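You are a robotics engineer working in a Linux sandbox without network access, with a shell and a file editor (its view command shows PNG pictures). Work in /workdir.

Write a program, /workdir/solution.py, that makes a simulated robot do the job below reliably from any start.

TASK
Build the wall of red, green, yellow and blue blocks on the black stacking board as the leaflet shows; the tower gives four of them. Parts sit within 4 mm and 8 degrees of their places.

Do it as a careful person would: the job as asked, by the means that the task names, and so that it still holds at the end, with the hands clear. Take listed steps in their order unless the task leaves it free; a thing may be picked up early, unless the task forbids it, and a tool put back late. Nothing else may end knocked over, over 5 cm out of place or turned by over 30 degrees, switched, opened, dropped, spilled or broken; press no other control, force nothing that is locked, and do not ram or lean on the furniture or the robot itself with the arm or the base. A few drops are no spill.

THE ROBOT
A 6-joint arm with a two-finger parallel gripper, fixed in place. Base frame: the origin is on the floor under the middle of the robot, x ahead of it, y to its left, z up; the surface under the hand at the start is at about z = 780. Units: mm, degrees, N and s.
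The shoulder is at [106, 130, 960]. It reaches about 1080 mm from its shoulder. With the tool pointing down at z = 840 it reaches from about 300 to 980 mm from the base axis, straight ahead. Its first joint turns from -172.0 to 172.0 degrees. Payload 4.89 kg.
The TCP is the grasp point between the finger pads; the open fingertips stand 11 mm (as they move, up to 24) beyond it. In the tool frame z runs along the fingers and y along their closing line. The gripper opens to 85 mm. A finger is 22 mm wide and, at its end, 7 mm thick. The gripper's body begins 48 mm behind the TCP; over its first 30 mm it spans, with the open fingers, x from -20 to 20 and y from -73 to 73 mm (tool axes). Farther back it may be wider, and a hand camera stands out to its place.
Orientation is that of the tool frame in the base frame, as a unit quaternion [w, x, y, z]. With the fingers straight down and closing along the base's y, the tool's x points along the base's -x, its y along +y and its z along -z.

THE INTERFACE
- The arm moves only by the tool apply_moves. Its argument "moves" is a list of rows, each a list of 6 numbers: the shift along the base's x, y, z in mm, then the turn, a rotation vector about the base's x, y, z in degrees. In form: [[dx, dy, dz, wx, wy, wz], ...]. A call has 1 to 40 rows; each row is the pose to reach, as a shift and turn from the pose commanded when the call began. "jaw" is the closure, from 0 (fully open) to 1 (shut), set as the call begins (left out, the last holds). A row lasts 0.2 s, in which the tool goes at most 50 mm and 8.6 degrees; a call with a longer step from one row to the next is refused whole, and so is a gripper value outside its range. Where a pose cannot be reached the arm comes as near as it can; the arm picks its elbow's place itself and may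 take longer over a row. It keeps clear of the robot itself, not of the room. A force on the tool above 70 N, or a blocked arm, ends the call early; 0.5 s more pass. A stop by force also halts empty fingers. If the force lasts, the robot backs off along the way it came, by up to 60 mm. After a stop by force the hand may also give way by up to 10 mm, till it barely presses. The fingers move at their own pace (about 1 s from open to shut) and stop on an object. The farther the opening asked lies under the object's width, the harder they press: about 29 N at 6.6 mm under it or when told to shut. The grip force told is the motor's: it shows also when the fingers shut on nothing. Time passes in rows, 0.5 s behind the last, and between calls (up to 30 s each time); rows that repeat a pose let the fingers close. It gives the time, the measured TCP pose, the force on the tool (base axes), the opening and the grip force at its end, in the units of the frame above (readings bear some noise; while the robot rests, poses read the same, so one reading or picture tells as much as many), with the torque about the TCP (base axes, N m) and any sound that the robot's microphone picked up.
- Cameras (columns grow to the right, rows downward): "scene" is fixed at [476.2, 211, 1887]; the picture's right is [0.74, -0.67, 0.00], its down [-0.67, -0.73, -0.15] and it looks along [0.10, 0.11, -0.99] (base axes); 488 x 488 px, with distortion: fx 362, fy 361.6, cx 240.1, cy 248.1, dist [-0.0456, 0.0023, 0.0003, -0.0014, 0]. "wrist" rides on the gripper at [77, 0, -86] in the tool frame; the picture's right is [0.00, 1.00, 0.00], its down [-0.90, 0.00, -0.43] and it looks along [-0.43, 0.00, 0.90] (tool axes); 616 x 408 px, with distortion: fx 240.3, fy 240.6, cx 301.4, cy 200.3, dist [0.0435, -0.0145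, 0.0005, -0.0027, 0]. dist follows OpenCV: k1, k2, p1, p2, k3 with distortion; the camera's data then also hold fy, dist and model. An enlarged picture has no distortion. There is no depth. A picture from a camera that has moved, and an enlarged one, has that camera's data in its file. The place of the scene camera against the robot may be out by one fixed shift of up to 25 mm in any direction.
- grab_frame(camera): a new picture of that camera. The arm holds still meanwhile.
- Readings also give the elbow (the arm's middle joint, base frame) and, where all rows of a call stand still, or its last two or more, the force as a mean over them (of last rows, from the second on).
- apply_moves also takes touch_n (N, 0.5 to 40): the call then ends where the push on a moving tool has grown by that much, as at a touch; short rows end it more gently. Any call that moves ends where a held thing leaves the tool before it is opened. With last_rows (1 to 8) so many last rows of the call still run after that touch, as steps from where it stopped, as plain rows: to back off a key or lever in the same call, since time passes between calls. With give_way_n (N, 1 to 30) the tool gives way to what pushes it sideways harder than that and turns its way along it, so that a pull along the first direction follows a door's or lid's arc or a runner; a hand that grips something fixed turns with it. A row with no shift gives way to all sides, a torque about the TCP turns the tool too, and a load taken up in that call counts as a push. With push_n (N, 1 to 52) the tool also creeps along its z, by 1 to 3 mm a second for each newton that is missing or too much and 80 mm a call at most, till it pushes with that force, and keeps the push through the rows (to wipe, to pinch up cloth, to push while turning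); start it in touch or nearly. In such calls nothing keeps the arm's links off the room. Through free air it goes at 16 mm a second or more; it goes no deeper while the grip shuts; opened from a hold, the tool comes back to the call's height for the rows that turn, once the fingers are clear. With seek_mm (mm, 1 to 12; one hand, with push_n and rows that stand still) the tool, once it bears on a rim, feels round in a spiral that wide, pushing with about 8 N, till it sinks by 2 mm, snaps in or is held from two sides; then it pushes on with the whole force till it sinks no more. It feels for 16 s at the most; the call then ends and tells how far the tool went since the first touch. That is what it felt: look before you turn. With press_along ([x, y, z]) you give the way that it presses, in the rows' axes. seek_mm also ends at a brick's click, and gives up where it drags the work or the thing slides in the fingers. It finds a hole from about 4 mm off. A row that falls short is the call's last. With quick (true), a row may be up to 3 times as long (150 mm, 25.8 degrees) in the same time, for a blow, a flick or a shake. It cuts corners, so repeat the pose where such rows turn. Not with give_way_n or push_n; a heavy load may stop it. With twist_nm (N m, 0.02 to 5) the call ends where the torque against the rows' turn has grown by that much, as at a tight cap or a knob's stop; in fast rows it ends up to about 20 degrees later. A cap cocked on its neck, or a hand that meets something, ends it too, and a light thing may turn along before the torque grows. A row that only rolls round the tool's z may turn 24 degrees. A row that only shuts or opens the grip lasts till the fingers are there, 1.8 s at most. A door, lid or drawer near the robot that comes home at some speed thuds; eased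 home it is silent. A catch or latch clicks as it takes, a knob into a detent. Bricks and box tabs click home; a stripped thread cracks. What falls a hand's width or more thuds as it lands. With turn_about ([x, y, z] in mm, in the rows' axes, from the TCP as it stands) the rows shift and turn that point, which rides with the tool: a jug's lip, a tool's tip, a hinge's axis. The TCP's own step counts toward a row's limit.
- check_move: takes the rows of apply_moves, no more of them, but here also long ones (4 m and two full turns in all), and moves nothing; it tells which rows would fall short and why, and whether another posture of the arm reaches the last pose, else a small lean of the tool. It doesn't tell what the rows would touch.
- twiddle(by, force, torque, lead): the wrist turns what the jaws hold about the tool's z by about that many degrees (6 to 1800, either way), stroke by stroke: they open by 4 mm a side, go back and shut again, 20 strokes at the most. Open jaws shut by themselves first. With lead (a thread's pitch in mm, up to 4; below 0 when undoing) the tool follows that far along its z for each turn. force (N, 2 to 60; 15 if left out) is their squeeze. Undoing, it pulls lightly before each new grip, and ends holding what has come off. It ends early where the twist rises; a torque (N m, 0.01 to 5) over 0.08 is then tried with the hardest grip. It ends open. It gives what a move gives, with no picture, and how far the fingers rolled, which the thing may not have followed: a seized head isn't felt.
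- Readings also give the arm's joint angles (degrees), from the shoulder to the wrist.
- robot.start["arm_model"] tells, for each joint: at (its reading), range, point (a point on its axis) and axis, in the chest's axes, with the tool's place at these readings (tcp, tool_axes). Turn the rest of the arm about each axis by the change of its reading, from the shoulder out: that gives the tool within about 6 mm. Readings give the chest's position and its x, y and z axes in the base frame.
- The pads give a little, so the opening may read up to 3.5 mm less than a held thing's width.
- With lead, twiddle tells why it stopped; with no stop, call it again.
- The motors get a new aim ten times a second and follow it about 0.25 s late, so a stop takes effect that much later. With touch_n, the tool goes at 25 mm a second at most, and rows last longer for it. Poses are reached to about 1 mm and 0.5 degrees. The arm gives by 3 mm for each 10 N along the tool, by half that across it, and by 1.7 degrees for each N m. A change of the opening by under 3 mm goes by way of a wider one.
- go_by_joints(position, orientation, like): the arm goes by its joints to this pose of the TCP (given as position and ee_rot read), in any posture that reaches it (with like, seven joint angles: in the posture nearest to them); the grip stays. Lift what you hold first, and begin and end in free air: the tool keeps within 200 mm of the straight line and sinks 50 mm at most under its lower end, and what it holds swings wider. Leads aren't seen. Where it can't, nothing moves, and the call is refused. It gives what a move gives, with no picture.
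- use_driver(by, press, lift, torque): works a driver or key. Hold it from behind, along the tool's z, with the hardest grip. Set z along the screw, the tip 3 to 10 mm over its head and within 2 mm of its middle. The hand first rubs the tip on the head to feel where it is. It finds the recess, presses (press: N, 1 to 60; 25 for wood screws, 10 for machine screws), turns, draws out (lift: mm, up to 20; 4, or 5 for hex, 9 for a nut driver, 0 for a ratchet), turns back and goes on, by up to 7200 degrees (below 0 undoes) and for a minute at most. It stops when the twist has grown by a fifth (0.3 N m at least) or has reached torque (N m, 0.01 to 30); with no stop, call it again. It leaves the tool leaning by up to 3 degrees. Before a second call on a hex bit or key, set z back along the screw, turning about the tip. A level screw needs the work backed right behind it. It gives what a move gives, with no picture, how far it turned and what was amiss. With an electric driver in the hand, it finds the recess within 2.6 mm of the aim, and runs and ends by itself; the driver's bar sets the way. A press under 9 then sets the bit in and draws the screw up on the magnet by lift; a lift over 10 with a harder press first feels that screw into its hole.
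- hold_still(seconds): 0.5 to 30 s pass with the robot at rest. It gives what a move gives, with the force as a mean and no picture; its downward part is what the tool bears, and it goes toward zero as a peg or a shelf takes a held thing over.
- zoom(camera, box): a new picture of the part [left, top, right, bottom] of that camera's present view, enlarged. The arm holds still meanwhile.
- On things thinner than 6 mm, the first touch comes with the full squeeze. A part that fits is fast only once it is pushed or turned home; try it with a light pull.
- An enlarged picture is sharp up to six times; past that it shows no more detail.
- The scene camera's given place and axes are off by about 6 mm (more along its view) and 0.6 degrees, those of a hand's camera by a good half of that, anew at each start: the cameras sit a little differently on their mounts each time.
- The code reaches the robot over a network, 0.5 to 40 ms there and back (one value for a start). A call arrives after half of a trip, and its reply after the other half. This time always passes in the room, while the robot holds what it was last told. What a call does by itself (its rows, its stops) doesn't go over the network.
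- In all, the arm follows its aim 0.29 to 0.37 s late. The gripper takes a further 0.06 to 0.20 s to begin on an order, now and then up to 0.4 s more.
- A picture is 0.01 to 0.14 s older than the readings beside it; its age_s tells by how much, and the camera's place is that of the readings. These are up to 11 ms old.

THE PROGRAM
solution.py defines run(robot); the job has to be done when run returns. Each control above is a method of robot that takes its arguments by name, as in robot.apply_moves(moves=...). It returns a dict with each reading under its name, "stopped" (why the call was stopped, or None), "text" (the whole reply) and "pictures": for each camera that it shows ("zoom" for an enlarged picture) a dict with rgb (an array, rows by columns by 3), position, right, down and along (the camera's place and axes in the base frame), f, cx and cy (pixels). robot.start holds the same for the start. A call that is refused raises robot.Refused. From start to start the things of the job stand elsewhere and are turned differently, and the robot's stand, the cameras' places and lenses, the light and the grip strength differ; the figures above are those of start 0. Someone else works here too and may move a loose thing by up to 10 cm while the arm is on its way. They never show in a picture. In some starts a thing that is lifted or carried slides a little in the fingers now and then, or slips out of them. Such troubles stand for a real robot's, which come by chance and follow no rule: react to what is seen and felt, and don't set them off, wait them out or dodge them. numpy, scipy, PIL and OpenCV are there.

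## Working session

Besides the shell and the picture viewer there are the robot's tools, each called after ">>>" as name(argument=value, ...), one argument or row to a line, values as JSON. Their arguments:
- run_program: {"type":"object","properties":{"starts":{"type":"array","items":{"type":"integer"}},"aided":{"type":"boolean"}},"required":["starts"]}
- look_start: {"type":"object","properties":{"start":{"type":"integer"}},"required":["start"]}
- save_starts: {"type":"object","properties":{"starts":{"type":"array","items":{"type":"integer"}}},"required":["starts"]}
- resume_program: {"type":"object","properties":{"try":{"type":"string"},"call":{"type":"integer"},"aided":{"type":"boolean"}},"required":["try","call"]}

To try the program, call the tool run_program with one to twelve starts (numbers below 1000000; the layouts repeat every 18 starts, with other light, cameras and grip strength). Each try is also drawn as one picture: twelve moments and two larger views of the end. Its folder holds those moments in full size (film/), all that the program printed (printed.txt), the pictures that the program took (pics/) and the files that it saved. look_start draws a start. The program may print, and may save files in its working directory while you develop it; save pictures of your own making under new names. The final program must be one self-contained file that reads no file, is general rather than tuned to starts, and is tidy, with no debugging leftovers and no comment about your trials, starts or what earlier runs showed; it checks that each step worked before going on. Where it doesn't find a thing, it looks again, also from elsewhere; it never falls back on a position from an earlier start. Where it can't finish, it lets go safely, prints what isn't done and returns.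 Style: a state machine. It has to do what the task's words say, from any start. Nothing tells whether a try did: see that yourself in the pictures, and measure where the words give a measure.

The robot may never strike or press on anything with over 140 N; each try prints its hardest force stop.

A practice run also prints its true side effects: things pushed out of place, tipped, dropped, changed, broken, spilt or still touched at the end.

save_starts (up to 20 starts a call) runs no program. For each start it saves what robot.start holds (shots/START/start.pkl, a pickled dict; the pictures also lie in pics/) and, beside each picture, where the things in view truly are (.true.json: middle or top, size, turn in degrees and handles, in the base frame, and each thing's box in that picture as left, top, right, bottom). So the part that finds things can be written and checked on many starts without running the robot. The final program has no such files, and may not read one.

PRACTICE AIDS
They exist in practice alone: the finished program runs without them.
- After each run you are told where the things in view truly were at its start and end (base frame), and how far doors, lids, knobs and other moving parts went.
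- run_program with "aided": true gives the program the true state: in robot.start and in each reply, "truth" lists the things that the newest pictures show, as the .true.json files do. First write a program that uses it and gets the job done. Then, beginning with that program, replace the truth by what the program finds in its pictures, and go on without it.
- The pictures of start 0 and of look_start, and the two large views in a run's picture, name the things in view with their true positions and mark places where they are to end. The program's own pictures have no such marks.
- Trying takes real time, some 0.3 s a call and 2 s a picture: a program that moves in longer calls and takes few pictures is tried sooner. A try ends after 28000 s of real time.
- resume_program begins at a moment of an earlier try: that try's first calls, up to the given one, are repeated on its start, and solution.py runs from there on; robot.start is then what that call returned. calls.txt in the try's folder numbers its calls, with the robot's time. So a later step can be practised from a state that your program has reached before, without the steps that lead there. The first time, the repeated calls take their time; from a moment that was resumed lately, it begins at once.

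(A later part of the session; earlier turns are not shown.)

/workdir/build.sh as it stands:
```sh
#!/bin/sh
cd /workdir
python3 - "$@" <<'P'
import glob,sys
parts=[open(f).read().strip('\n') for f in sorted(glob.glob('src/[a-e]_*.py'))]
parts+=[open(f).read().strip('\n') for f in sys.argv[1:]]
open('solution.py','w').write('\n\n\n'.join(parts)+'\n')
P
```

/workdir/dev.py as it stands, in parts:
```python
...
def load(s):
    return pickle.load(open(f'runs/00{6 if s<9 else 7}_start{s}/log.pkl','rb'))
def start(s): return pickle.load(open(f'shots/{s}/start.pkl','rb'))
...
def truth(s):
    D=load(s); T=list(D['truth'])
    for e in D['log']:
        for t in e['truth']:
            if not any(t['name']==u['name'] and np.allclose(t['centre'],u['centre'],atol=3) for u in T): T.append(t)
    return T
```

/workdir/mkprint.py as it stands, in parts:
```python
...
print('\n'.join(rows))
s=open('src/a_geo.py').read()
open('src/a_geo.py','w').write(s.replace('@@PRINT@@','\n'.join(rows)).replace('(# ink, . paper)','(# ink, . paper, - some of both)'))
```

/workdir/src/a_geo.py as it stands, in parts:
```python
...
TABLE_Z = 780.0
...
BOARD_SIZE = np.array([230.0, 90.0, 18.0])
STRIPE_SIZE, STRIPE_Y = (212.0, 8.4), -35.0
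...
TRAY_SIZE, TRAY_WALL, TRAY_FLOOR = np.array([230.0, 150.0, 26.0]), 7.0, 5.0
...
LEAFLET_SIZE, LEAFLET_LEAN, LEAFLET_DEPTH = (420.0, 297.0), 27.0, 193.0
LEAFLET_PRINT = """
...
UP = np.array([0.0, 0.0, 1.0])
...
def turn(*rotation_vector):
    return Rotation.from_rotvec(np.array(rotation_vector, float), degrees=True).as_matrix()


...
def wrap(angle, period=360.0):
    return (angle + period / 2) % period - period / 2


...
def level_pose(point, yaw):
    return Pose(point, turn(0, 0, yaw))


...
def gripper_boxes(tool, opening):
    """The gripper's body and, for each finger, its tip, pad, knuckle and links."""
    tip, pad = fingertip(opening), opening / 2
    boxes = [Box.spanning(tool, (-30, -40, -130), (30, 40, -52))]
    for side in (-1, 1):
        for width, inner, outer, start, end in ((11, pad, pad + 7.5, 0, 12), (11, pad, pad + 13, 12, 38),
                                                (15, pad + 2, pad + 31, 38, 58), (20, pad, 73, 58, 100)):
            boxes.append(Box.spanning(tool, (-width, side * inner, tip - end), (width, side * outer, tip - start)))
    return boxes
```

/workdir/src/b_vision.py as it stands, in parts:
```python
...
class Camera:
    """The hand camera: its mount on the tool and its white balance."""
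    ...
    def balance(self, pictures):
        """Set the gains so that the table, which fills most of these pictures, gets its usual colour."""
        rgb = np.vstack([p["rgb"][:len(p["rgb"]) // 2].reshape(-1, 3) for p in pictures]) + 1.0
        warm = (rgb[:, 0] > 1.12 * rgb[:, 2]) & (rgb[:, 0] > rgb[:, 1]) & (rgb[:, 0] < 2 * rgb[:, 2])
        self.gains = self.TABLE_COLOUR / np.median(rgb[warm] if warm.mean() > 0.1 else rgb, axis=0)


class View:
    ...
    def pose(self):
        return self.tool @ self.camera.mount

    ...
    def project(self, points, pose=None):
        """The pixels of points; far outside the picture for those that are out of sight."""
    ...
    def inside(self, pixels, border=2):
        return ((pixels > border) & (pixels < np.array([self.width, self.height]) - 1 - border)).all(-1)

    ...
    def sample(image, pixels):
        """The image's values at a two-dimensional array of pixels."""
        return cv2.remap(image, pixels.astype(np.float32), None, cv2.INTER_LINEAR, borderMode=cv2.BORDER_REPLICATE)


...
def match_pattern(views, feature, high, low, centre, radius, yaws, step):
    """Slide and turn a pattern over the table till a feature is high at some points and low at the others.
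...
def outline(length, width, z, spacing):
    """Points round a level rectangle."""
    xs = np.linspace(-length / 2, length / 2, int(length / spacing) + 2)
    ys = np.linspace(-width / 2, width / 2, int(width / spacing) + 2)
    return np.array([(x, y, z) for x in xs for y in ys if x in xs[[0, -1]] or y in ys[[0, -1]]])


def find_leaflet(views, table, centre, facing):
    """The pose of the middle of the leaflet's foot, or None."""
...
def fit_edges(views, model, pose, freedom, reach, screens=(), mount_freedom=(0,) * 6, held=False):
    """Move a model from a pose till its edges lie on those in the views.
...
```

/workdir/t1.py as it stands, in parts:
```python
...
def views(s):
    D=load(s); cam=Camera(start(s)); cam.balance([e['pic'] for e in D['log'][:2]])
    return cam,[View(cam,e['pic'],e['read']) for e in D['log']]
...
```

```bash
cd /workdir && cat src/b_vision.py && cat dev.py t1.py mont.py
```

```text
# ---------------------------------------------------------------------------- pictures

def ramp(value, middle, width):
    return np.clip((value - middle) / width + 0.5, 0, 1)


def camera_axes(picture):
    return Rotation.from_matrix(np.column_stack([picture[a] for a in ("right", "down", "along")])).as_matrix()


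def read_pose(reading):
    w, x, y, z = reading["ee_rot"]
    return Pose(reading["position"], Rotation.from_quat([x, y, z, w]).as_matrix())


class Camera:
    """The hand camera: its mount on the tool and its white balance."""
    TABLE_COLOUR = np.array([160, 138, 114]) / 255

    def __init__(self, start):
        picture = start["pictures"]["wrist"]
        self.given_mount = read_pose(start).inverse() @ Pose(picture["position"], camera_axes(picture))
        self.mount = self.given_mount
        self.gains = np.full(3, 1 / 255)

    def balance(self, pictures):
        """Set the gains so that the table, which fills most of these pictures, gets its usual colour."""
        rgb = np.vstack([p["rgb"][:len(p["rgb"]) // 2].reshape(-1, 3) for p in pictures]) + 1.0
        warm = (rgb[:, 0] > 1.12 * rgb[:, 2]) & (rgb[:, 0] > rgb[:, 1]) & (rgb[:, 0] < 2 * rgb[:, 2])
        self.gains = self.TABLE_COLOUR / np.median(rgb[warm] if warm.mean() > 0.1 else rgb, axis=0)


class View:
    """A picture of the hand camera, with the place that it was taken from."""

    def __init__(self, camera, picture, reading):
        self.camera = camera
        self.tool = Pose(reading["position"], camera_axes(picture) @ camera.given_mount.R.T)
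        self.gripper = gripper_boxes(self.tool, reading["gripper_width"])
        self.rgb = (picture["rgb"] * camera.gains).astype(np.float32)
        self.height, self.width = self.rgb.shape[:2]
        self.focal = np.array([picture["f"], picture.get("fy", picture["f"])])
        self.centre = np.array([picture["cx"], picture["cy"]])
        self.dist = np.array(picture.get("dist", np.zeros(5)), float)
        self.colours = self.classify()
        self.brightness = np.log(self.rgb[..., 0] + 0.08)
        self.coarse_rays = self.rays(np.stack(np.meshgrid(np.arange(1, self.width, 3.0),
                                                          np.arange(1, self.height, 3.0)), -1))
        self.behind_gripper = self.covered(self.gripper, 2.0)

    @property
    def pose(self):
        return self.tool @ self.camera.mount

    def classify(self):
        """For each block colour a map of how surely (0 to 1) a pixel has it."""
        hue, saturation, value = cv2.split(cv2.cvtColor(cv2.GaussianBlur(self.rgb, (0, 0), 0.7), cv2.COLOR_RGB2HSV))
        chroma = saturation * value

        def hues(low, high, blend):
            return ramp(-np.abs(wrap(hue - (low + high) / 2)), (low - high) / 2, blend) * ramp(chroma, 0.035, 0.02)

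        return {
            "red": hues(-25, 15, 4) * ramp(saturation, 0.34, 0.1),
            "orange": hues(16, 28, 3) * ramp(saturation, 0.58, 0.1) * ramp(value, 0.3, 0.1),
            "yellow": hues(38.5, 68, 3) * ramp(saturation, np.interp(hue, (40, 50), (0.6, 0.4)), 0.1),
            "green": hues(68, 145, 8) * ramp(saturation, 0.14, 0.06),
            "blue": hues(214, 262, 8) * np.maximum(ramp(chroma, 0.075, 0.03), ramp(saturation, 0.42, 0.1)),
            "white": ramp(-saturation, -0.17, 0.06) * ramp(value, 0.5, 0.1),
        }

    def project(self, points, pose=None):
        """The pixels of points; far outside the picture for those that are out of sight."""
        local = (pose or self.pose).local(points)
        xy = local[..., :2] / np.maximum(local[..., 2:], 1e-3)
        x, y = xy[..., 0], xy[..., 1]
        k1, k2, p1, p2, k3 = self.dist
        r2 = np.minimum(x * x + y * y, 3.0)
        bend = np.stack([2 * p1 * x * y + p2 * (r2 + 2 * x * x), p1 * (r2 + 2 * y * y) + 2 * p2 * x * y], -1)
        xy = xy * (1 + r2 * (k1 + r2 * (k2 + r2 * k3)))[..., None] + bend * (r2 < 3.0)[..., None]
        return np.clip(xy * self.focal + self.centre, -1e4, 1e4)

    def rays(self, pixels):
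        """The directions of pixels in the camera's axes."""
        normal = (np.asarray(pixels, float) - self.centre) / self.focal
        xy = cv2.undistortPoints(normal.reshape(-1, 1, 2), np.eye(3), self.dist).reshape(normal.shape)
        return np.concatenate([xy, np.ones_like(xy[..., :1])], -1)

    def point_at(self, pixel, z):
        """The point at height z that a pixel shows."""
        ray = self.pose.R @ self.rays(pixel)
        return self.pose.p + ray * (z - self.pose.p[2]) / min(ray[2], -1e-3)

    def inside(self, pixels, border=2):
        return ((pixels > border) & (pixels < np.array([self.width, self.height]) - 1 - border)).all(-1)

    def sees(self, points, screens=()):
        """Whether points are in the picture, and behind neither the gripper nor one of the screens."""
        seen = self.inside(self.project(points))
        for box in (*self.gripper, *screens):
            seen &= ~box.hides(self.pose.p, points, 1.5)
        return seen

    def covered(self, boxes, margin):
        """The mask of the pixels that look at one of the boxes."""
        far = self.pose.world(self.coarse_rays * 3000)
        mask = np.zeros(far.shape[:2], np.uint8)
        for box in boxes:
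            mask |= box.hides(self.pose.p, far, margin)
        return np.kron(mask, np.ones((3, 3), np.uint8))[np.ix_(
            np.minimum(np.arange(self.height), 3 * len(mask) - 1),
            np.minimum(np.arange(self.width), 3 * mask.shape[1] - 1))] > 0

    @staticmethod
    def sample(image, pixels):
        """The image's values at a two-dimensional array of pixels."""
        return cv2.remap(image, pixels.astype(np.float32), None, cv2.INTER_LINEAR, borderMode=cv2.BORDER_REPLICATE)


# ---------------------------------------------------------------------------- finding patterns

def match_pattern(views, feature, high, low, centre, radius, yaws, step):
    """Slide and turn a pattern over the table till a feature is high at some points and low at the others.

    The points' z are heights in the base frame. Returns the correlation, the place and the yaw.
    """
    points = np.vstack([high, low])
    kinds = [0] * len(high) + [1] * len(low)
    rim = int(np.hypot(points[:, 0], points[:, 1]).max() / step) + 2
    n = 2 * int(radius / step) + 1
    axis = step * (np.arange(n + 2 * rim) - (n // 2 + rim))
    x, y = np.meshgrid(centre[0] + axis, centre[1] + axis, indexing="ij")
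    layers = {z: np.zeros((3, *x.shape), np.float32) for z in set(points[:, 2])}
    for view in views:
        image = feature(view)
        for z, layer in layers.items():
            pixels = view.project(np.stack([x, y, np.full_like(x, z)], -1))
            seen = view.inside(pixels) & (view.sample(view.behind_gripper.astype(np.float32), pixels) < 0.01)
            value = view.sample(image, pixels)
            layer += np.stack([seen, seen * value, seen * value ** 2])
    best = (-1.0, np.array(centre[:2], float), 0.0)
    for yaw in yaws:
        cells = np.rint(points @ turn(0, 0, yaw).T / step).astype(int) + rim
        sums = np.zeros((2, 3, n, n), np.float32)
        for kind, (i, j, _), z in zip(kinds, cells, points[:, 2]):
            sums[kind] += layers[z][:, i:i + n, j:j + n]
        counts, total = sums[:, 0] + 1e-3, sums.sum(0) + 1e-3
        spread = np.sqrt(np.maximum(total[2] / total[0] - (total[1] / total[0]) ** 2, 0) + 1e-4)
        score = (sums[0, 1] / counts[0] - sums[1, 1] / counts[1]) / spread * np.sqrt(counts.prod(0)) / total[0]
        score *= np.minimum(1, np.minimum(counts[0] / len(high), counts[1] / len(low)) / 0.6)
        i, j = np.unravel_index(score.argmax(), score.shape)
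        if score[i, j] > best[0]:
            best = (float(score[i, j]), np.array([x[i + rim, 0], y[0, j + rim]]), float(yaw))
    return best


def find_pattern(views, feature, high, low, centre, radius, yaws, step):
    """A coarse and then a fine search for a pattern."""
    _, place, yaw = match_pattern(views, feature, high, low, centre, radius, yaws, step)
    fine_yaws = yaw + (yaws[1] - yaws[0]) * np.linspace(-1, 1, 9)
    return match_pattern(views, feature, high, low, place, 2 * step, fine_yaws, step / 4)


def outline(length, width, z, spacing):
    """Points round a level rectangle."""
    xs = np.linspace(-length / 2, length / 2, int(length / spacing) + 2)
    ys = np.linspace(-width / 2, width / 2, int(width / spacing) + 2)
    return np.array([(x, y, z) for x in xs for y in ys if x in xs[[0, -1]] or y in ys[[0, -1]]])


def find_leaflet(views, table, centre, facing):
    """The pose of the middle of the leaflet's foot, or None."""
    cell = LEAFLET_SIZE[0] / len(LEAFLET_PRINT[0])
    slope = turn(-LEAFLET_LEAN, 0, 0) @ UP
    marks = {mark: np.array([((column + 0.5) * cell - LEAFLET_SIZE[0] / 2, 0, table) + (row + 0.5) * cell * slope
                             for row, line in enumerate(LEAFLET_PRINT[::-1])
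                             for column, found in enumerate(line) if found == mark]) for mark in ".#"}

    def paper(view):
        return cv2.GaussianBlur(np.log(view.rgb.min(-1) + 0.1), (0, 0), 1.5)

    score, place, yaw = find_pattern(views, paper, marks["."], marks["#"], centre, 600,
                                     facing + np.arange(-80, 81, 5.0), 12.0)
    return (level_pose([*place, table], yaw) if score > 0.5 else None), score


def find_board(views, table, centre, radius):
    """The rough pose of the middle of the board's top, or None."""
    z = table + BOARD_SIZE[2]
    along = np.linspace(-100, 100, 17)
    high = np.vstack([[(x, STRIPE_Y, z) for x in np.linspace(-100, 100, 26)], outline(254, 114, z, 20)])
    low = np.array([(x, y, z) for x in along for y in (-25, 25, 41) if y < 30 or abs(x) > 45]
                   + [(x, y, z) for x in (-108, 108) for y in (-20, -5, 10, 25, 38)])
    score, place, yaw = find_pattern(views, lambda view: view.brightness, high, low, centre, radius,
                                     np.arange(0, 360, 4.0), 4.0)
    return (level_pose([*place, z], yaw) if score > 0.65 else None), score


def find_tray(views, table, centre, radius):
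    """The pose of the middle of the tray's foot, or None."""
    length, width, height = TRAY_SIZE
    high = outline(length - TRAY_WALL, width - TRAY_WALL, table + height, 16)
    low = outline(length + 12, width + 12, table + height, 16)
    score, place, yaw = find_pattern(views, lambda view: view.rgb[..., 0] - view.rgb[..., 2], high, low,
                                     centre, radius, np.arange(0, 180, 3.0), 4.0)
    return (level_pose([*place, table], yaw) if score > 0.65 else None), score


# ---------------------------------------------------------------------------- fitting edges

Edges = namedtuple("Edges", "points tangents outward feature")
Fit = namedtuple("Fit", "pose mount quality samples")


def straight_edge(middle, half, outward, feature, count):
    """Samples on the edge from middle - half to middle + half, across which a feature drops going outward."""
    points = middle + np.linspace(-1, 1, count)[:, None] * half
    return Edges(points, np.tile(unit(np.array(half, float)), (count, 1)), np.tile(outward, (count, 1)), feature)


def cube_edges(colour):
    """The model of a cube: the edges of its outline as seen from an eye, with their rounding."""
    def edges(view, eye):
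        found = []
        for along, a, b in np.eye(3)[[[0, 1, 2], [1, 2, 0], [2, 0, 1]]]:
            for sign_a, sign_b in itertools.product((-1, 1), repeat=2):
                axis = (sign_a * a + sign_b * b) * (CUBE / 2 - CUBE_ROUNDING)
                sight = eye - axis - along * (eye @ along)
                cosine = min(1.0, CUBE_ROUNDING / np.linalg.norm(sight))
                for way in (-1, 1):
                    normal = cosine * unit(sight) + way * np.sqrt(1 - cosine ** 2) * np.cross(along, unit(sight))
                    if sign_a * (normal @ a) >= 0 and sign_b * (normal @ b) >= 0:
                        found.append(straight_edge(axis + CUBE_ROUNDING * normal, along * (CUBE / 2 - 3.5),
                                                   normal, view.colours[colour], 12))
        return found
    return edges


def board_edges(view, eye):
    """The model of the board: its stripe, and those edges of its top whose side is turned away."""
    found, dark = [], -view.brightness
    for across, along in ((0, 1), (1, 0)):
        for sign in (-1, 1):
            outward, tangent = sign * np.eye(3)[across], np.eye(3)[along]
            found.append(straight_edge(np.array([0, STRIPE_Y, 0]) + outward * STRIPE_SIZE[across] / 2,
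                                       tangent * (STRIPE_SIZE[along] / 2 - 2.5), outward, view.brightness,
                                       (30, 5)[along]))
            if eye @ outward < BOARD_SIZE[across] / 2:
                found.append(straight_edge(outward * BOARD_SIZE[across] / 2, tangent * (BOARD_SIZE[along] / 2 - 5),
                                           outward, dark, (24, 16)[along]))
    return found


def find_steps(view, feature, pixels, normals, reach):
    """Search along the normals for the drop of a feature; returns how far out it is and whether there is one."""
    offsets = np.arange(-reach - 3, reach + 3.1, 0.5)
    profile = view.sample(feature, pixels[:, None] + offsets[:, None] * normals[:, None])
    drop = sum(profile[:, 6 - k:-6 - k] - profile[:, 6 + k:profile.shape[1] - 6 + k] for k in (2, 4, 6)) / 3
    best = (drop * (1 - 0.3 * (offsets[6:-6] / reach) ** 2)).argmax(1)
    out = offsets[6:-6][best]
    window = np.linspace(-2.5, 2.5, 11)
    for _ in range(2):
        rgb = view.sample(view.rgb, pixels[:, None] + (out[:, None] + window)[..., None] * normals[:, None])
        contrast = rgb[:, 0] - rgb[:, -1]
        share = np.einsum("nkc,nc->nk", rgb - rgb[:, -1:], contrast) / ((contrast ** 2).sum(1)[:, None] + 1e-6)
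        out = out + np.clip(0.5 * share.clip(0, 1).sum(1) - 2.75, -1.5, 1.5)
    return out, drop[np.arange(len(best)), best] > 0.3


def fit_edges(views, model, pose, freedom, reach, screens=(), mount_freedom=(0,) * 6, held=False):
    """Move a model from a pose till its edges lie on those in the views.

    freedom tells how far it may plausibly shift and turn along each of its own axes, mount_freedom the same
    for the camera's mount, and reach how far off the edges may be at first. The quality of the fit is the
    share of the edge samples in sight that were found where they belong.
    """
    mount = views[0].camera.mount
    sigma = np.array([*freedom, *mount_freedom], float)
    basis = np.diag(sigma)[sigma > 0]
    state = np.zeros(len(basis))

    def placed(values):
        change = values @ basis
        return pose.nudged(change[:6]), mount.nudged(change[6:])

    def measure(view, distance):
        now, eye = placed(state)[0], view.tool @ placed(state)[1]
        for edges in model(view, now.local(eye.p)):
            points = now.world(edges.points)
            pixels = view.project(points, eye)
            seen = view.inside(pixels, 6) & (held | view.sees(points, screens))
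            if not seen.any():
                continue
            normals = unit(view.project(now.world(edges.points + edges.tangents), eye) - pixels + 1e-9) @ [[0, 1], [-1, 0]]
            outward = view.project(now.world(edges.points + edges.outward), eye) - pixels
            normals *= np.sign((normals * outward).sum(1))[:, None]
            scale = view.focal[0] / eye.local(points[seen])[:, 2].mean()
            out, found = find_steps(view, edges.feature, pixels[seen], normals[seen], max(2, round(distance * scale)))
            yield edges.points[seen], pixels[seen] + out[:, None] * normals[seen], normals[seen], found, \
                np.full(len(out), max(0.8, 0.35 * scale))

    def misfit(values):
        now, now_mount = placed(values)
        return np.concatenate([((view.project(now.world(points), view.tool @ now_mount) - targets) * normals).sum(1) / tol
                               for view, (points, targets, normals, _, tol) in samples])

    for distance in (reach, reach / 2, reach / 4, 1.0):
        samples = [(view, list(measure(view, distance))) for view in views]
        samples = [(view, [np.concatenate(part) for part in zip(*parts)]) for view, parts in samples if parts]
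        if not samples:
            return Fit(pose, mount, 0.0, 0)
        usable = np.concatenate([parts[3] for _, parts in samples])
        for softness in (max(1.0, distance), max(1.0, distance / 2), 1.0, 1.0):
            errors = misfit(state)
            slopes = np.column_stack([(misfit(state + step) - errors) / 1e-3 for step in 1e-3 * np.eye(len(state))])
            weighted = slopes.T * usable / (1 + (errors / softness) ** 2)
            state = state - np.linalg.solve(weighted @ slopes + np.eye(len(state)), weighted @ errors + state)
    return Fit(*placed(state), float((usable & (np.abs(misfit(state)) < 1.5)).mean()), len(usable))
import pickle,glob,numpy as np,cv2
from PIL import Image
def load(s):
    return pickle.load(open(f'runs/00{6 if s<9 else 7}_start{s}/log.pkl','rb'))
def start(s): return pickle.load(open(f'shots/{s}/start.pkl','rb'))
def project(c,P):
    d=P-c['position']; z=d@c['along']; x=d@c['right']/z; y=d@c['down']/z
    if 'dist' in c:
        k1,k2,p1,p2,k3=c['dist']; r2=x*x+y*y; g=1+k1*r2+k2*r2**2+k3*r2**3
        x,y=x*g+2*p1*x*y+p2*(r2+2*x*x), y*g+p1*(r2+2*y*y)+2*p2*x*y
    return np.stack([c['cx']+c['f']*x,c['cy']+c.get('fy',c['f'])*y],-1)
def hit(c,uv,z):
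    K=np.array([[c['f'],0,c['cx']],[0,c.get('fy',c['f']),c['cy']],[0,0,1]])
    n=cv2.undistortPoints(np.array([[uv]],float),K,c.get('dist',np.zeros(5)))[0,0]
    d=c['along']+n[0]*c['right']+n[1]*c['down']
    return c['position']+d*(z-c['position'][2])/d[2]
def truth(s):
    D=load(s); T=list(D['truth'])
    for e in D['log']:
        for t in e['truth']:
            if not any(t['name']==u['name'] and np.allclose(t['centre'],u['centre'],atol=3) for u in T): T.append(t)
    return T
import sys,time
from dev import load,start,truth,Image
from solution import *
def views(s):
    D=load(s); cam=Camera(start(s)); cam.balance([e['pic'] for e in D['log'][:2]])
    return cam,[View(cam,e['pic'],e['read']) for e in D['log']]
if __name__=='__main__':
  for s in range(18):
    T={t['name']:t for t in truth(s)}
    t0=time.time(); cam,V=views(s); t1=time.time()
    lf,sc=find_leaflet(V[:2],780,[700,550],-50); t2=time.time()
    t=T['block wall leaflet']; e=level_pose(t['centre'],t['yaw']).local(lf.p)
    bd,sb=find_board(V[:2],780,[550,350],450); t3=time.time()
    b=T['stacking board']; tr=T['block tray']
    ty,st=find_tray(V[:2],780,[650,250],450); t4=time.time()
    ty2,st2=find_tray(V[6:],780,tr['centre'],100)
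    f=fit_edges(V[3:6],board_edges,bd,(20,20,3,0,0,5),6,mount_freedom=(4,4,4,.5,.5,.5)); t5=time.time()
    d=cam.mount.inverse()@f.mount
    print(s,'leaf %.2f'%sc,np.round(e[:2]),round(lf.yaw-t['yaw']),'board %.2f'%sb,np.round(bd.p-b['centre'])[:2],round(wrap(bd.yaw-b['yaw'])),'tray %.2f %.2f'%(st,st2),ty and np.round(ty.p-tr['centre'])[:2],ty2 and np.round(ty2.p-tr['centre'])[:2],'cal %.2f'%f.quality,np.round(f.pose.p-b['centre']-[0,0,9],1),round(wrap(f.pose.yaw-b['yaw']),1),np.round(d.p,1),np.round(rotation_vector(d.R),2))
  print(np.round(np.diff([t0,t1,t2,t3,t4,t5]),1))
import sys,glob
from PIL import Image,ImageDraw
def mont(files,out,cols=3,scale=1):
    ims=[Image.open(x).convert('RGB') for x in files]
    w=max(m.width for m in ims);h=max(m.height for m in ims)
    o=Image.new('RGB',(w*cols,h*((len(ims)+cols-1)//cols)))
    for i,m in enumerate(ims):
        ImageDraw.Draw(m).text((4,4),files[i].split('/')[-1],fill=(255,255,0)); o.paste(m,(w*(i%cols),h*(i//cols)))
    if scale!=1: o=o.resize((int(o.width*scale),int(o.height*scale)),Image.LANCZOS)
    o.save(out)
if __name__=='__main__': mont(sys.argv[1:],'tmp/a.png')
```

```bash
cd /workdir && cat > t2.py <<'E'
import sys
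from t1 import *
s=int(sys.argv[1])
cam,V=views(s)
ims=[]
for v in V:
    im=(np.clip(v.rgb,0,1)*255).astype(np.uint8)
    im[v.behind_gripper]=im[v.behind_gripper]//2+np.array([100,0,100],np.uint8)
    ims.append(im)
ims.append(np.zeros_like(ims[0]));ims.append(np.zeros_like(ims[0]))
Image.fromarray(np.vstack([np.hstack(ims[i:i+3]) for i in (0,3,6)])).save('tmp/a.png')
print([ (t['name'],t['centre'],t.get('yaw')) for t in truth(s)])
E
./build.sh && python3 t2.py 12
```

```text
[('stacking board', [560.0, 374.0, 789.0], -48.0), ('green wooden block', [446.0, 874.0, 797.0], -164.0), ('yellow wooden block', [834.0, 108.0, 802.0], 179.0), ('blue wooden block', [432.0, 758.0, 937.0], 45.0), ('red wooden block', [433.0, 758.0, 902.0], 40.0), ('red wooden block', [432.0, 758.0, 867.0], 38.0), ('green wooden block', [381.0, 478.0, 797.0], -145.0), ('yellow wooden block', [528.0, 265.0, 797.0], 93.0), ('blue wooden block', [404.0, 380.0, 797.0], -141.0), ('red wooden block', [433.0, 758.0, 832.0], 41.0), ('plain wooden block', [433.0, 758.0, 797.0], 37.0), ('target sheet', [536.0, 699.0, 780.0], None), ('block wall leaflet', [678.0, 713.0, 913.0], -45.0), ('wing nut', [429.0, 1062.0, 791.0], 95.0), ('white wooden block', [760.0, 112.0, 802.0], 70.0), ('pendant enabling bar', [912.0, 474.0, 835.0], None), ('block tray', [799.0, 109.0, 793.0], 65.0), ('orange wooden block', [735.0, 53.0, 802.0], 58.0), ('tester power switch', [1112.0, 54.0, 825.0], None), ('tester cord', [1195.0, 117.0, 793.0], None)]
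```

View /workdir/tmp/a.png

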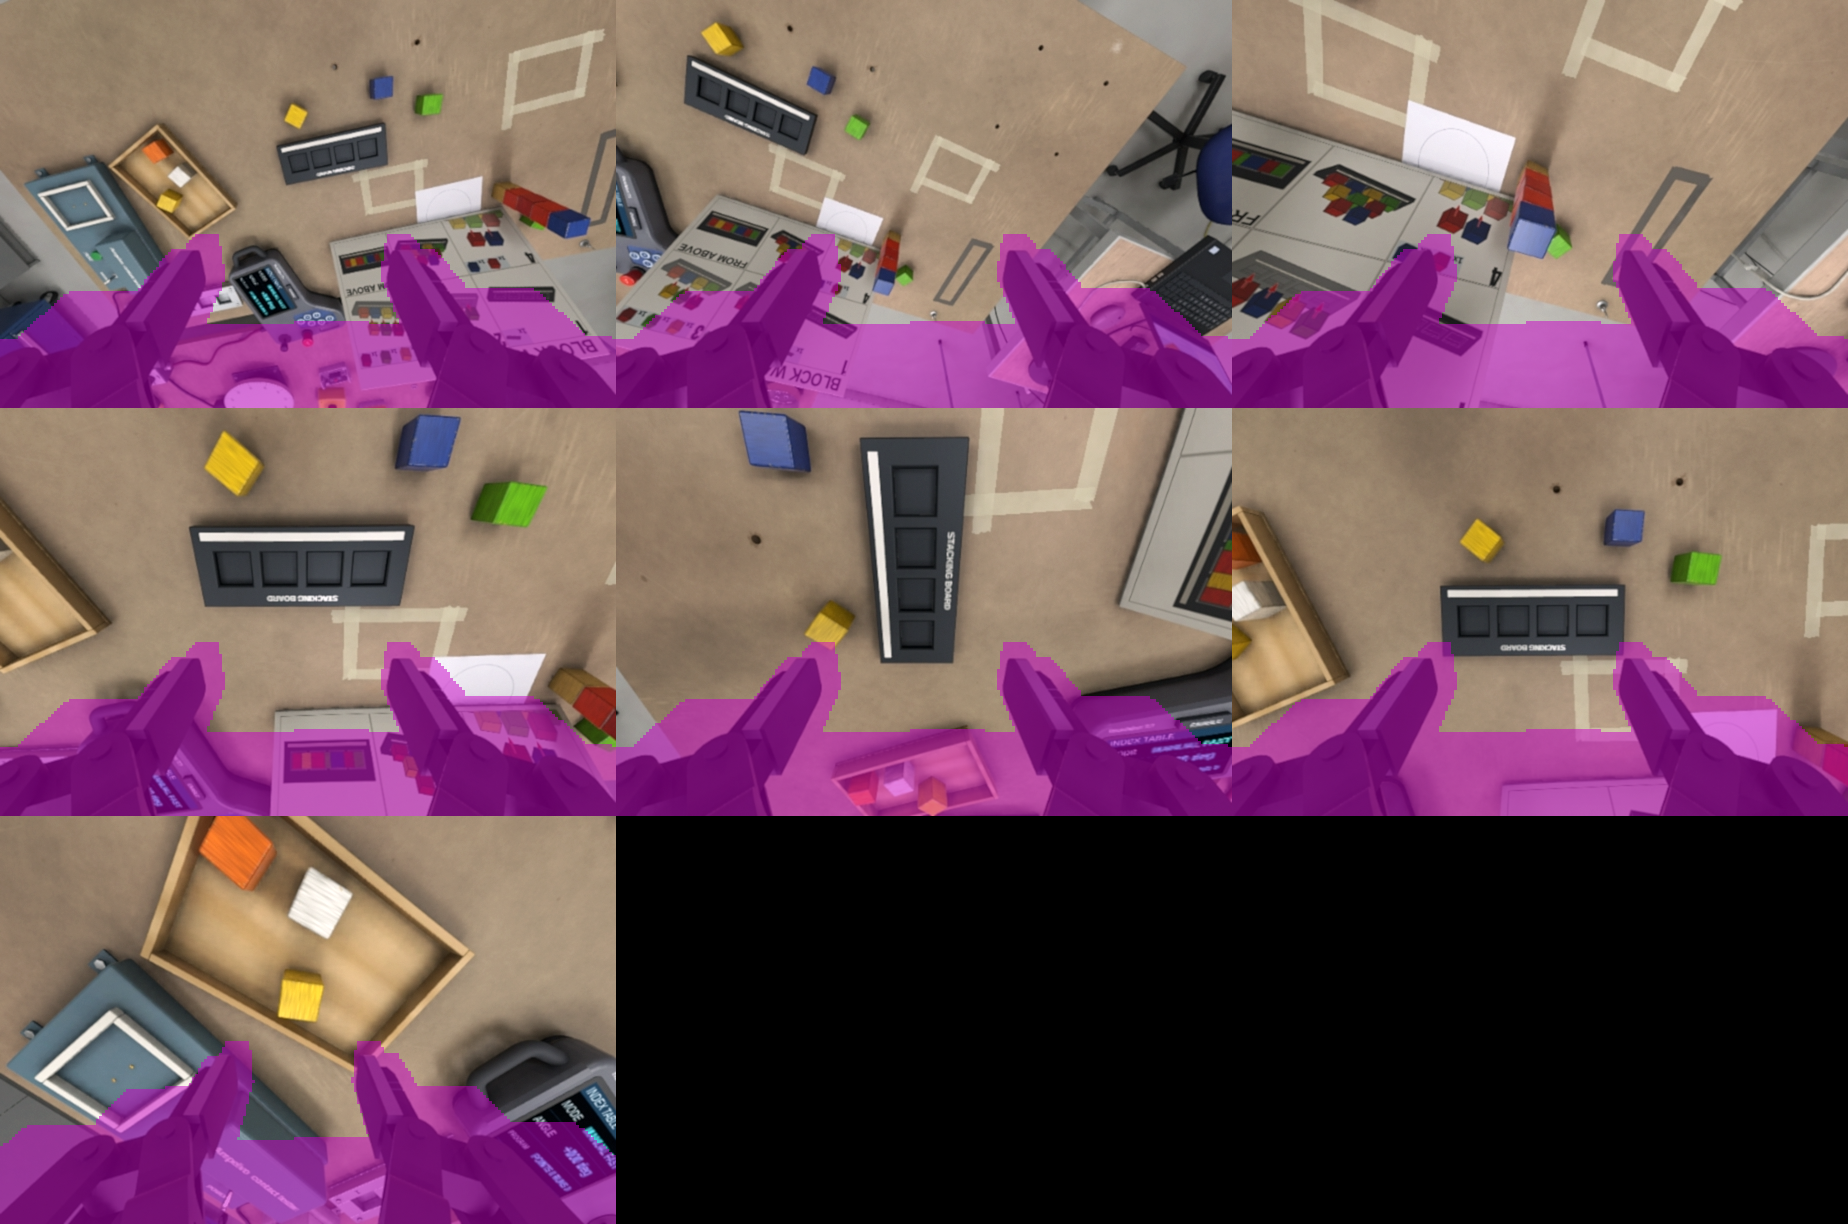

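```bash
cd /workdir && python3 - <<'E'
from dev import *
import pprint
for s in (0,5):
    S=start(s)
    print(S.keys()); pprint.pprint(S['arm_model'],width=200); print(S['chest position'],S['chest axes'],S['joint angles'],S['position'])
for s in range(18):
    S=start(s); print(s,S['chest position'],S['position'],S['arm_model']['joints'][0]['point'] if 'joints' in S['arm_model'] else '')
E
python3 - <<'E'
import sys; sys.path.insert(0,'/workdir')
import os; os.chdir('/workdir')
from t1 import *
ims=[]
for s in (8,12,11,3,6,14):
    cam,V=views(s); v=V[6]
    ims.append((np.clip(v.rgb,0,1)*255).astype(np.uint8))
Image.fromarray(np.vstack([np.hstack(ims[i:i+3]) for i in (0,3)])).save('tmp/a.png')
E
```

```text
dict_keys(['stopped', 'text', 'time', 'position', 'ee_rot', 'contact_force', 'ft_torque', 'gripper_width', 'grip_force', 'joint angles', 'elbow', 'chest position', 'chest axes', 'pictures', 'arm_model'])
{'at': [-19.42, 0.73, 0.0, 86.44, 87.19, 90.0, -19.42],
 'axis': [[0.0, 0.0, 1.0], [0.3325, 0.9431, 0.0], [0.0, 0.0, 0.0], [0.3325, 0.9431, 0.0], [-0.3325, -0.9431, 0.0], [-0.9431, 0.3325, -0.0001], [0.0001, 0.0, -1.0]],
 'point': [[60.0, 0.0, 0.0], [105.9, 130.1, 0.0], [105.9, 130.1, 0.0], [67.5, 4.8, 425.0], [436.7, -125.4, 444.3], [478.9, -5.6, 444.3], [573.3, -38.9, 344.3]],
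 'range': [[-170.0, 170.0], [-95.0, 112.0], [0.0, 0.0], [2.0, 164.0], [-66.0, 273.0], [-170.0, 170.0], [-175.0, 175.0]],
 'slides': [False, False, False, False, False, False, False],
 'tcp': [573.3, -38.9, 202.2],
 'tool_axes': [[-1.0, 0.0, -0.0001], [0.0, 1.0, 0.0], [0.0001, 0.0, -1.0]]}
[-0.1, -0.0, 959.9] [[1.0, 0.0, 0.0], [0.0, 1.0, 0.0], [0.0, 0.0, 1.0]] [-19.4, 0.7, 0.0, 86.4, 87.2, 90.0, -19.4] [573.5, -38.9, 1162.3]
dict_keys(['stopped', 'text', 'time', 'position', 'ee_rot', 'contact_force', 'ft_torque', 'gripper_width', 'grip_force', 'joint angles', 'elbow', 'chest position', 'chest axes', 'pictures', 'arm_model'])
{'at': [45.62, 4.28, 0.0, 81.56, 85.85, 90.01, 45.61],
 'axis': [[0.0, 0.0, 1.0], [-0.7147, 0.6994, 0.0], [0.0, 0.0, 0.0], [-0.7147, 0.6994, 0.0], [0.7147, -0.6994, 0.0], [-0.6994, -0.7147, -0.0001], [0.0002, 0.0, -1.0]],
 'point': [[60.0, 0.0, 0.0], [-38.6, 96.5, 0.0], [-38.6, 96.5, 0.0], [77.2, 27.6, 423.8], [350.7, 307.0, 452.2], [259.9, 395.8, 452.2], [329.9, 467.3, 352.2]],
 'range': [[-170.0, 170.0], [-95.0, 112.0], [0.0, 0.0], [2.0, 164.0], [-66.0, 273.0], [-170.0, 170.0], [-175.0, 175.0]],
 'slides': [False, False, False, False, False, False, False],
 'tcp': [329.9, 467.3, 210.2],
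 'tool_axes': [[-1.0, -0.0001, -0.0002], [-0.0001, 1.0, 0.0], [0.0002, 0.0, -1.0]]}
[0.1, -0.0, 960.2] [[1.0, -0.0002, 0.0], [0.0002, 1.0, 0.0], [0.0, 0.0, 1.0]] [45.6, 4.3, 0.0, 81.6, 85.9, 90.0, 45.6] [329.9, 467.2, 1170.1]
0 [-0.1, -0.0, 959.9] [573.5, -38.9, 1162.3] 
1 [0.0, -0.0, 960.1] [290.8, 373.7, 1155.0] 
2 [0.0, 0.1, 959.9] [230.3, 466.4, 1077.8] 
3 [0.0, -0.1, 960.2] [560.0, -23.6, 1099.4] 
4 [-0.0, -0.1, 959.9] [182.8, 586.5, 1062.7] 
5 [0.1, -0.0, 960.2] [329.9, 467.2, 1170.1] 
6 [-0.2, 0.0, 959.9] [536.1, 162.5, 1084.7] 
7 [-0.0, -0.1, 960.1] [208.0, 500.2, 1081.3] 
8 [0.1, 0.1, 960.0] [178.5, 398.4, 1093.0] 
9 [-0.0, 0.1, 960.1] [528.1, 188.0, 1115.2] 
10 [-0.1, 0.0, 959.9] [547.5, 76.7, 1065.7] 
11 [0.0, -0.0, 960.0] [598.9, 101.7, 1096.8] 
12 [0.0, 0.2, 959.9] [413.3, 298.3, 1078.1] 
13 [0.1, 0.1, 960.0] [130.8, 516.9, 1118.1] 
14 [-0.0, -0.0, 960.1] [151.1, 548.2, 1154.4] 
15 [-0.0, 0.1, 959.9] [501.7, 300.5, 1132.4] 
16 [0.0, 0.2, 960.0] [136.3, 439.1, 1141.6] 
17 [-0.2, -0.1, 960.1] [301.7, 500.5, 1106.2] 
```

View /workdir/tmp/a.png

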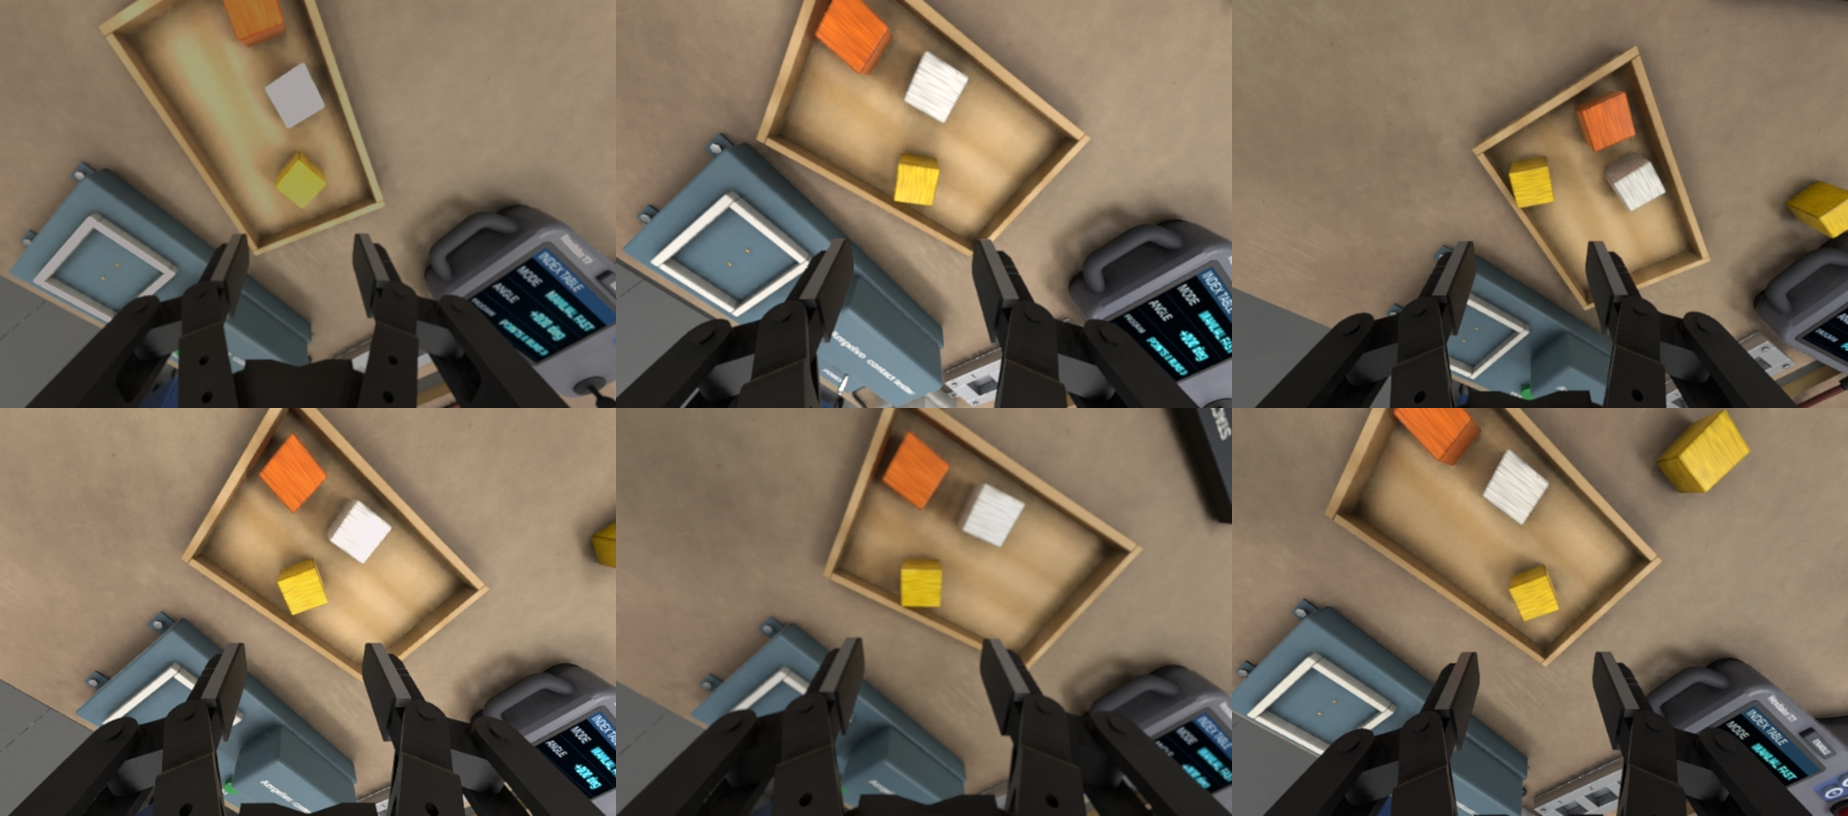

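```bash
cd /workdir && python3 - <<'E'
import re
p='src/b_vision.py'; s=open(p).read()
a=s.index('def match_pattern'); b=s.index('def outline')
s=s[:a]+'''def match_pattern(views, feature, pattern, centre, radius, yaws, step):
    """Slide and turn a pattern over the table till it agrees best with a feature of the views.

    The pattern maps levels of the feature to the points that have them; their z are heights in the base frame.
    Returns the correlation, the place and the yaw.
    """
    points = np.vstack(list(pattern.values()))
    sizes = np.array([len(part) for part in pattern.values()])
    kinds, levels = np.repeat(np.arange(len(sizes)), sizes), np.array(list(pattern), np.float32)[:, None, None]
    rim = int(np.hypot(points[:, 0], points[:, 1]).max() / step) + 2
    n = 2 * int(radius / step) + 1
    axis = step * (np.arange(n + 2 * rim) - (n // 2 + rim))
    x, y = np.meshgrid(centre[0] + axis, centre[1] + axis, indexing="ij")
    layers = {z: np.zeros((3, *x.shape), np.float32) for z in set(points[:, 2])}
    for view in views:
        image = feature(view)
        for z, layer in layers.items():
            pixels = view.project(np.stack([x, y, np.full_like(x, z)], -1))
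            seen = view.inside(pixels) & (view.sample(view.behind_gripper, pixels) < 0.01)
            value = view.sample(image, pixels)
            layer += np.stack([seen, seen * value, seen * value ** 2])
    best = (-1.0, np.array(centre[:2], float), 0.0)
    for yaw in yaws:
        cells = np.rint(points @ turn(0, 0, yaw).T / step).astype(int) + rim
        sums = np.zeros((len(sizes), 3, n, n), np.float32)
        for kind, (i, j, _), z in zip(kinds, cells, points[:, 2]):
            sums[kind] += layers[z][:, i:i + n, j:j + n]
        counts, (count, total, squares) = sums[:, 0], sums.sum(0) + 1e-3
        centred = levels - (levels * counts).sum(0) / count
        spreads = ((centred ** 2 * counts).sum(0) + 1e-3) * (np.maximum(squares - total ** 2 / count, 0) + 1e-4 * count)
        in_sight = np.minimum(1, (counts / sizes[:, None, None]).min(0) / 0.6)
        score = in_sight * (centred * sums[:, 1]).sum(0) / np.sqrt(spreads)
        i, j = np.unravel_index(score.argmax(), score.shape)
        if score[i, j] > best[0]:
            best = (float(score[i, j]), np.array([x[i + rim, 0], y[0, j + rim]]), float(yaw))
    return best


def find_pattern(views, feature, pattern, centre, radius, yaws, step, least):
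    """A coarse and then a fine search; returns the level pose at the centre's height, or None."""
    _, place, yaw = match_pattern(views, feature, pattern, centre, radius, yaws, step)
    fine_yaws = yaw + (yaws[1] - yaws[0]) * np.linspace(-1, 1, 9)
    score, place, yaw = match_pattern(views, feature, pattern, place, 2 * step, fine_yaws, step / 4)
    DEBUG.append(score)
    return level_pose([*place, centre[2]], yaw) if score > least else None


'''+s[b:]
a=s.index('def find_leaflet'); b=s.index('# ---------------------------------------------------------------------------- fitting edges')
s=s[:a]+'''def find_leaflet(views, centre, facing):
    """The pose of the middle of the leaflet's foot, or None."""
    cell = LEAFLET_SIZE[0] / len(LEAFLET_PRINT[0])
    slope = turn(-LEAFLET_LEAN, 0, 0) @ UP
    pattern = {level: [((column + 0.5) * cell - LEAFLET_SIZE[0] / 2, 0, TABLE_Z) + (row + 0.5) * cell * slope
                       for row, line in enumerate(LEAFLET_PRINT[::-1])
                       for column, found in enumerate(line) if found == mark] for level, mark in enumerate("#.")}

    def paper(view):
        return cv2.GaussianBlur(np.log(view.rgb.min(-1) + 0.1), (0, 0), 1.5)

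    return find_pattern(views, paper, pattern, (*centre[:2], TABLE_Z), 600, facing + np.arange(-80, 81, 5.0), 12.0, 0.5)


def find_board(views, centre, radius):
    """The rough pose of the middle of the board's top, or None."""
    z = TABLE_Z + BOARD_SIZE[2]
    stripe = [(x, STRIPE_Y, z) for x in np.linspace(-100, 100, 30)]
    black = [(x, y, z) for x in np.linspace(-105, 105, 15) for y in (-25, 0, 25, 39) if y < 30 or abs(x) > 50]
    pattern = {0.0: black, 0.5: outline(250, 110, z, 20), 1.0: stripe}
    return find_pattern(views, lambda view: view.rgb.min(-1), pattern, (*centre[:2], z), radius,
                        np.arange(0, 360, 3.0), 3.0, 0.65)


def find_tray(views, centre, radius):
    """The pose of the middle of the tray's foot, or None."""
    length, width, z = TRAY_SIZE + TABLE_Z * UP
    wood = np.vstack([outline(length - TRAY_WALL, width - TRAY_WALL, z, 16), outline(length - 70, width - 70, z, 30)])
    pattern = {0.0: outline(length + 10, width + 10, z, 16), 1.0: wood}
    return find_pattern(views, TRAYF, pattern, (*centre[:2], TABLE_Z), radius, np.arange(0, 180, 3.0), 4.0, 0.5)


DEBUG = []
TRAYF = lambda view: view.rgb[..., 0] - view.rgb[..., 2]


'''+s[b:]
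s=s.replace('''        self.rgb = (picture["rgb"] * camera.gains).astype(np.float32)
''','''        self.rgb = camera.balanced(picture["rgb"])
''')
s=s.replace('''

class View:''','''
    def balanced(self, raw):
        """A picture in the usual colours. Red clips first on wood, so there it is restored from the green."""
        rgb = (raw * self.gains).astype(np.float32)
        rgb[..., 0] = np.maximum(rgb[..., 0], 1.17 * rgb[..., 1] * (raw[..., 0] > 248))
        return rgb


class View:''')
s=s.replace('''            np.minimum(np.arange(self.width), 3 * mask.shape[1] - 1))] > 0''','''            np.minimum(np.arange(self.width), 3 * mask.shape[1] - 1))].astype(np.float32)''')
open(p,'w').write(s)
p='src/a_geo.py'; s=open(p).read()
s=s.replace("(-30, -40, -130), (30, 40, -52)","(-30, -40, -130), (30, 40, -60)")
open(p,'w').write(s)
E
./build.sh; cat > t1.py <<'E'
import sys,time
from dev import load,start,truth,Image
import solution
from solution import *
def views(s):
    D=load(s); cam=Camera(start(s)); cam.balance([e['pic'] for e in D['log'][:2]])
    return cam,[View(cam,e['pic'],e['read']) for e in D['log']]
def err(p,t,per=360):
    return 'None' if p is None else '%.2f(%3.0f %3.0f %3.0f)'%(DEBUG[-1],*(p.p-t['centre'])[:2],wrap(p.yaw-t['yaw'],per))
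if __name__=='__main__':
  for s in range(18):
    T={t['name']:t for t in truth(s)}
    cam,V=views(s); b=T['stacking board']; tr=T['block tray']
    t0=time.time();o=[s,'board',err(find_board(V[:2],[550,350],450),b)]; t1=time.time()
    bd=find_board(V[3:4],b['centre'],100); o+=[err(bd,b)]
    f=fit_edges(V[3:6],board_edges,bd,(20,20,3,0,0,5),10,mount_freedom=(4,4,4,.5,.5,.5)); cam.mount=f.mount
    o+=['cal %.2f'%f.quality,np.round(f.pose.p-b['centre']-[0,0,9],1),'tray']
    for F in (lambda v:v.rgb[...,0]-v.rgb[...,2], lambda v:np.clip((v.rgb[...,0]-v.rgb[...,2])/(v.rgb[...,0]+v.rgb[...,2]+.2),.12,.3)):
        solution.TRAYF=F
        o+=[err(find_tray(V[:2],[650,250],450),tr,180),err(find_tray(V[6:],tr['centre'],100),tr,180)]
    print(*o)
  print(t1-t0)
E
python3 t1.py
```

```text
0 board 0.95( -3  -4   0) 0.95( -5   0   0) cal 0.99 [-0.  -0.4 -0. ] tray 0.66( -2   0  -0) 0.81( -1  -1   0) 0.65( -9   0  -0) 0.87(  0  -1  -1)
1 board 0.94(  1   0   0) 0.95(  1  -2   0) cal 0.98 [ 0.3  0.4 -0.8] tray 0.67(  0  -1   0) 0.79(  0  -1   1) 0.66( -7  -1   0) 0.89( -1  -1   0)
2 board 0.94( -0  -5  -0) 0.96( -4  -1  -0) cal 0.97 [0.6 0.2 0.2] tray 0.71(  0   2   0) 0.79( -1  -1   1) 0.62( -8   0  -1) 0.87( -1  -1   0)
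3 board 0.96( -6   0   0) 0.96( -5  -3   0) cal 1.00 [ 0.1 -0.1 -0.3] tray 0.65( -2   1   0) 0.79(  1   2   0) 0.59( -9  -1   0) 0.87(  1   0  -0)
4 board 0.94( -1  -8   0) 0.96(  4 -13   0) cal 0.97 [ 0.1  0.6 -0.4] tray 0.63(  0   1  -0) 0.74( -1   0  -2) 0.52( -7   0  -0) 0.82(  1  -2  -1)
5 board 0.93(  2  -5   1) 0.96(  1  -4   1) cal 1.00 [-0.4  0.2  0.4] tray 0.66(  1   0   0) 0.76( -1   0   0) 0.66( -7  -2  -0) 0.87( -1  -1   0)
6 board 0.95( -8  -6  -1) 0.98( -3  -2  -1) cal 1.00 [-0.6 -0.3  0.2] tray 0.65( -1   0   1) 0.72(  0  -2   1) 0.56( -4   2   2) 0.85(  1  -2   0)
7 board 0.95( -2  -4  -0) 0.96( -4  -3  -0) cal 1.00 [-0.3  0.1  0.1] tray 0.70(  0   1  -1) 0.79(  1   2  -2) 0.74( -7   3  -1) 0.86(  0  -1  -2)
8 board 0.97(  2   2   0) 0.97(  0   0   0) cal 1.00 [ 0.2 -0.1 -1.8] tray 0.62( -1   3  -0) 0.88( -2   0   0) 0.52( -2  -8  -0) 0.86(  0  -1  -1)
9 board 0.91( -4  -2   0) 0.96( -4  -3   0) cal 0.94 [-0.2 -0.2 -0.9] tray 0.69(  0   0  -0) 0.79( -1   1  -1) 0.62( -7   1  -0) 0.87( -1  -2  -0)
10 board 0.95(  0  -2   0) 0.96( -2  -2   0) cal 0.99 [-0.2  0.5  0.5] tray 0.70( -1   0   0) 0.77( 33   8  -2) 0.61( -5  -8   0) 0.85(  1  -1  -1)
11 board 0.94(  6  -8   0) 0.97(  0  -8   0) cal 1.00 [ 0.3  0.1 -0.4] tray 0.64( -2   0   1) 0.81( -2   0   0) 0.61( -8   2   0) 0.89( -1  -1   0)
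12 board 0.93(  0  -4   1) 0.95( -2  -6  -0) cal 0.95 [-0.4  0.   0.1] tray 0.68( -1   1  -0) 0.76( -1   0  -1) 0.66( -9   0   0) 0.87(  0   0  -0)
13 board 0.91( -0  -6   0) 0.94( -2  -2   0) cal 0.97 [ 0.2  0.3 -0.7] tray 0.62( -1   2   0) 0.84(  1   1   0) 0.68( -7   3   0) 0.87(  1   0   0)
14 board 0.95( -1   0   0) 0.97( -2  -6   0) cal 0.99 [ 0.6  0.2 -0.4] tray 0.64(  1   1   0) 0.84(  0  -2  -0) 0.58( -6   0   0) 0.87(  0  -1   0)
15 board 0.93( -4  -2  -0) 0.95( -8   2   0) cal 0.99 [-0.7 -0.  -0.6] tray 0.68( -3   0  -0) 0.73( -1   0   0) 0.70( -8  -1  -0) 0.88(  1   0   0)
16 board 0.93(  2  -0   0) 0.96(  0  -3   0) cal 0.99 [-0.4 -0.3  0.2] tray 0.56( -2   1   0) 0.79( -1  -1   0) 0.64(-10   1   0) 0.88( -1   0   0)
17 board 0.96( -3  -4  -0) 0.96( -4  -2   0) cal 0.98 [-0.2 -0.4  0.1] tray 0.62( -2   0   0) 0.76(  0   1   0) 0.67( -9   1   0) 0.88(  0  -1   0)
3.491638660430908
```

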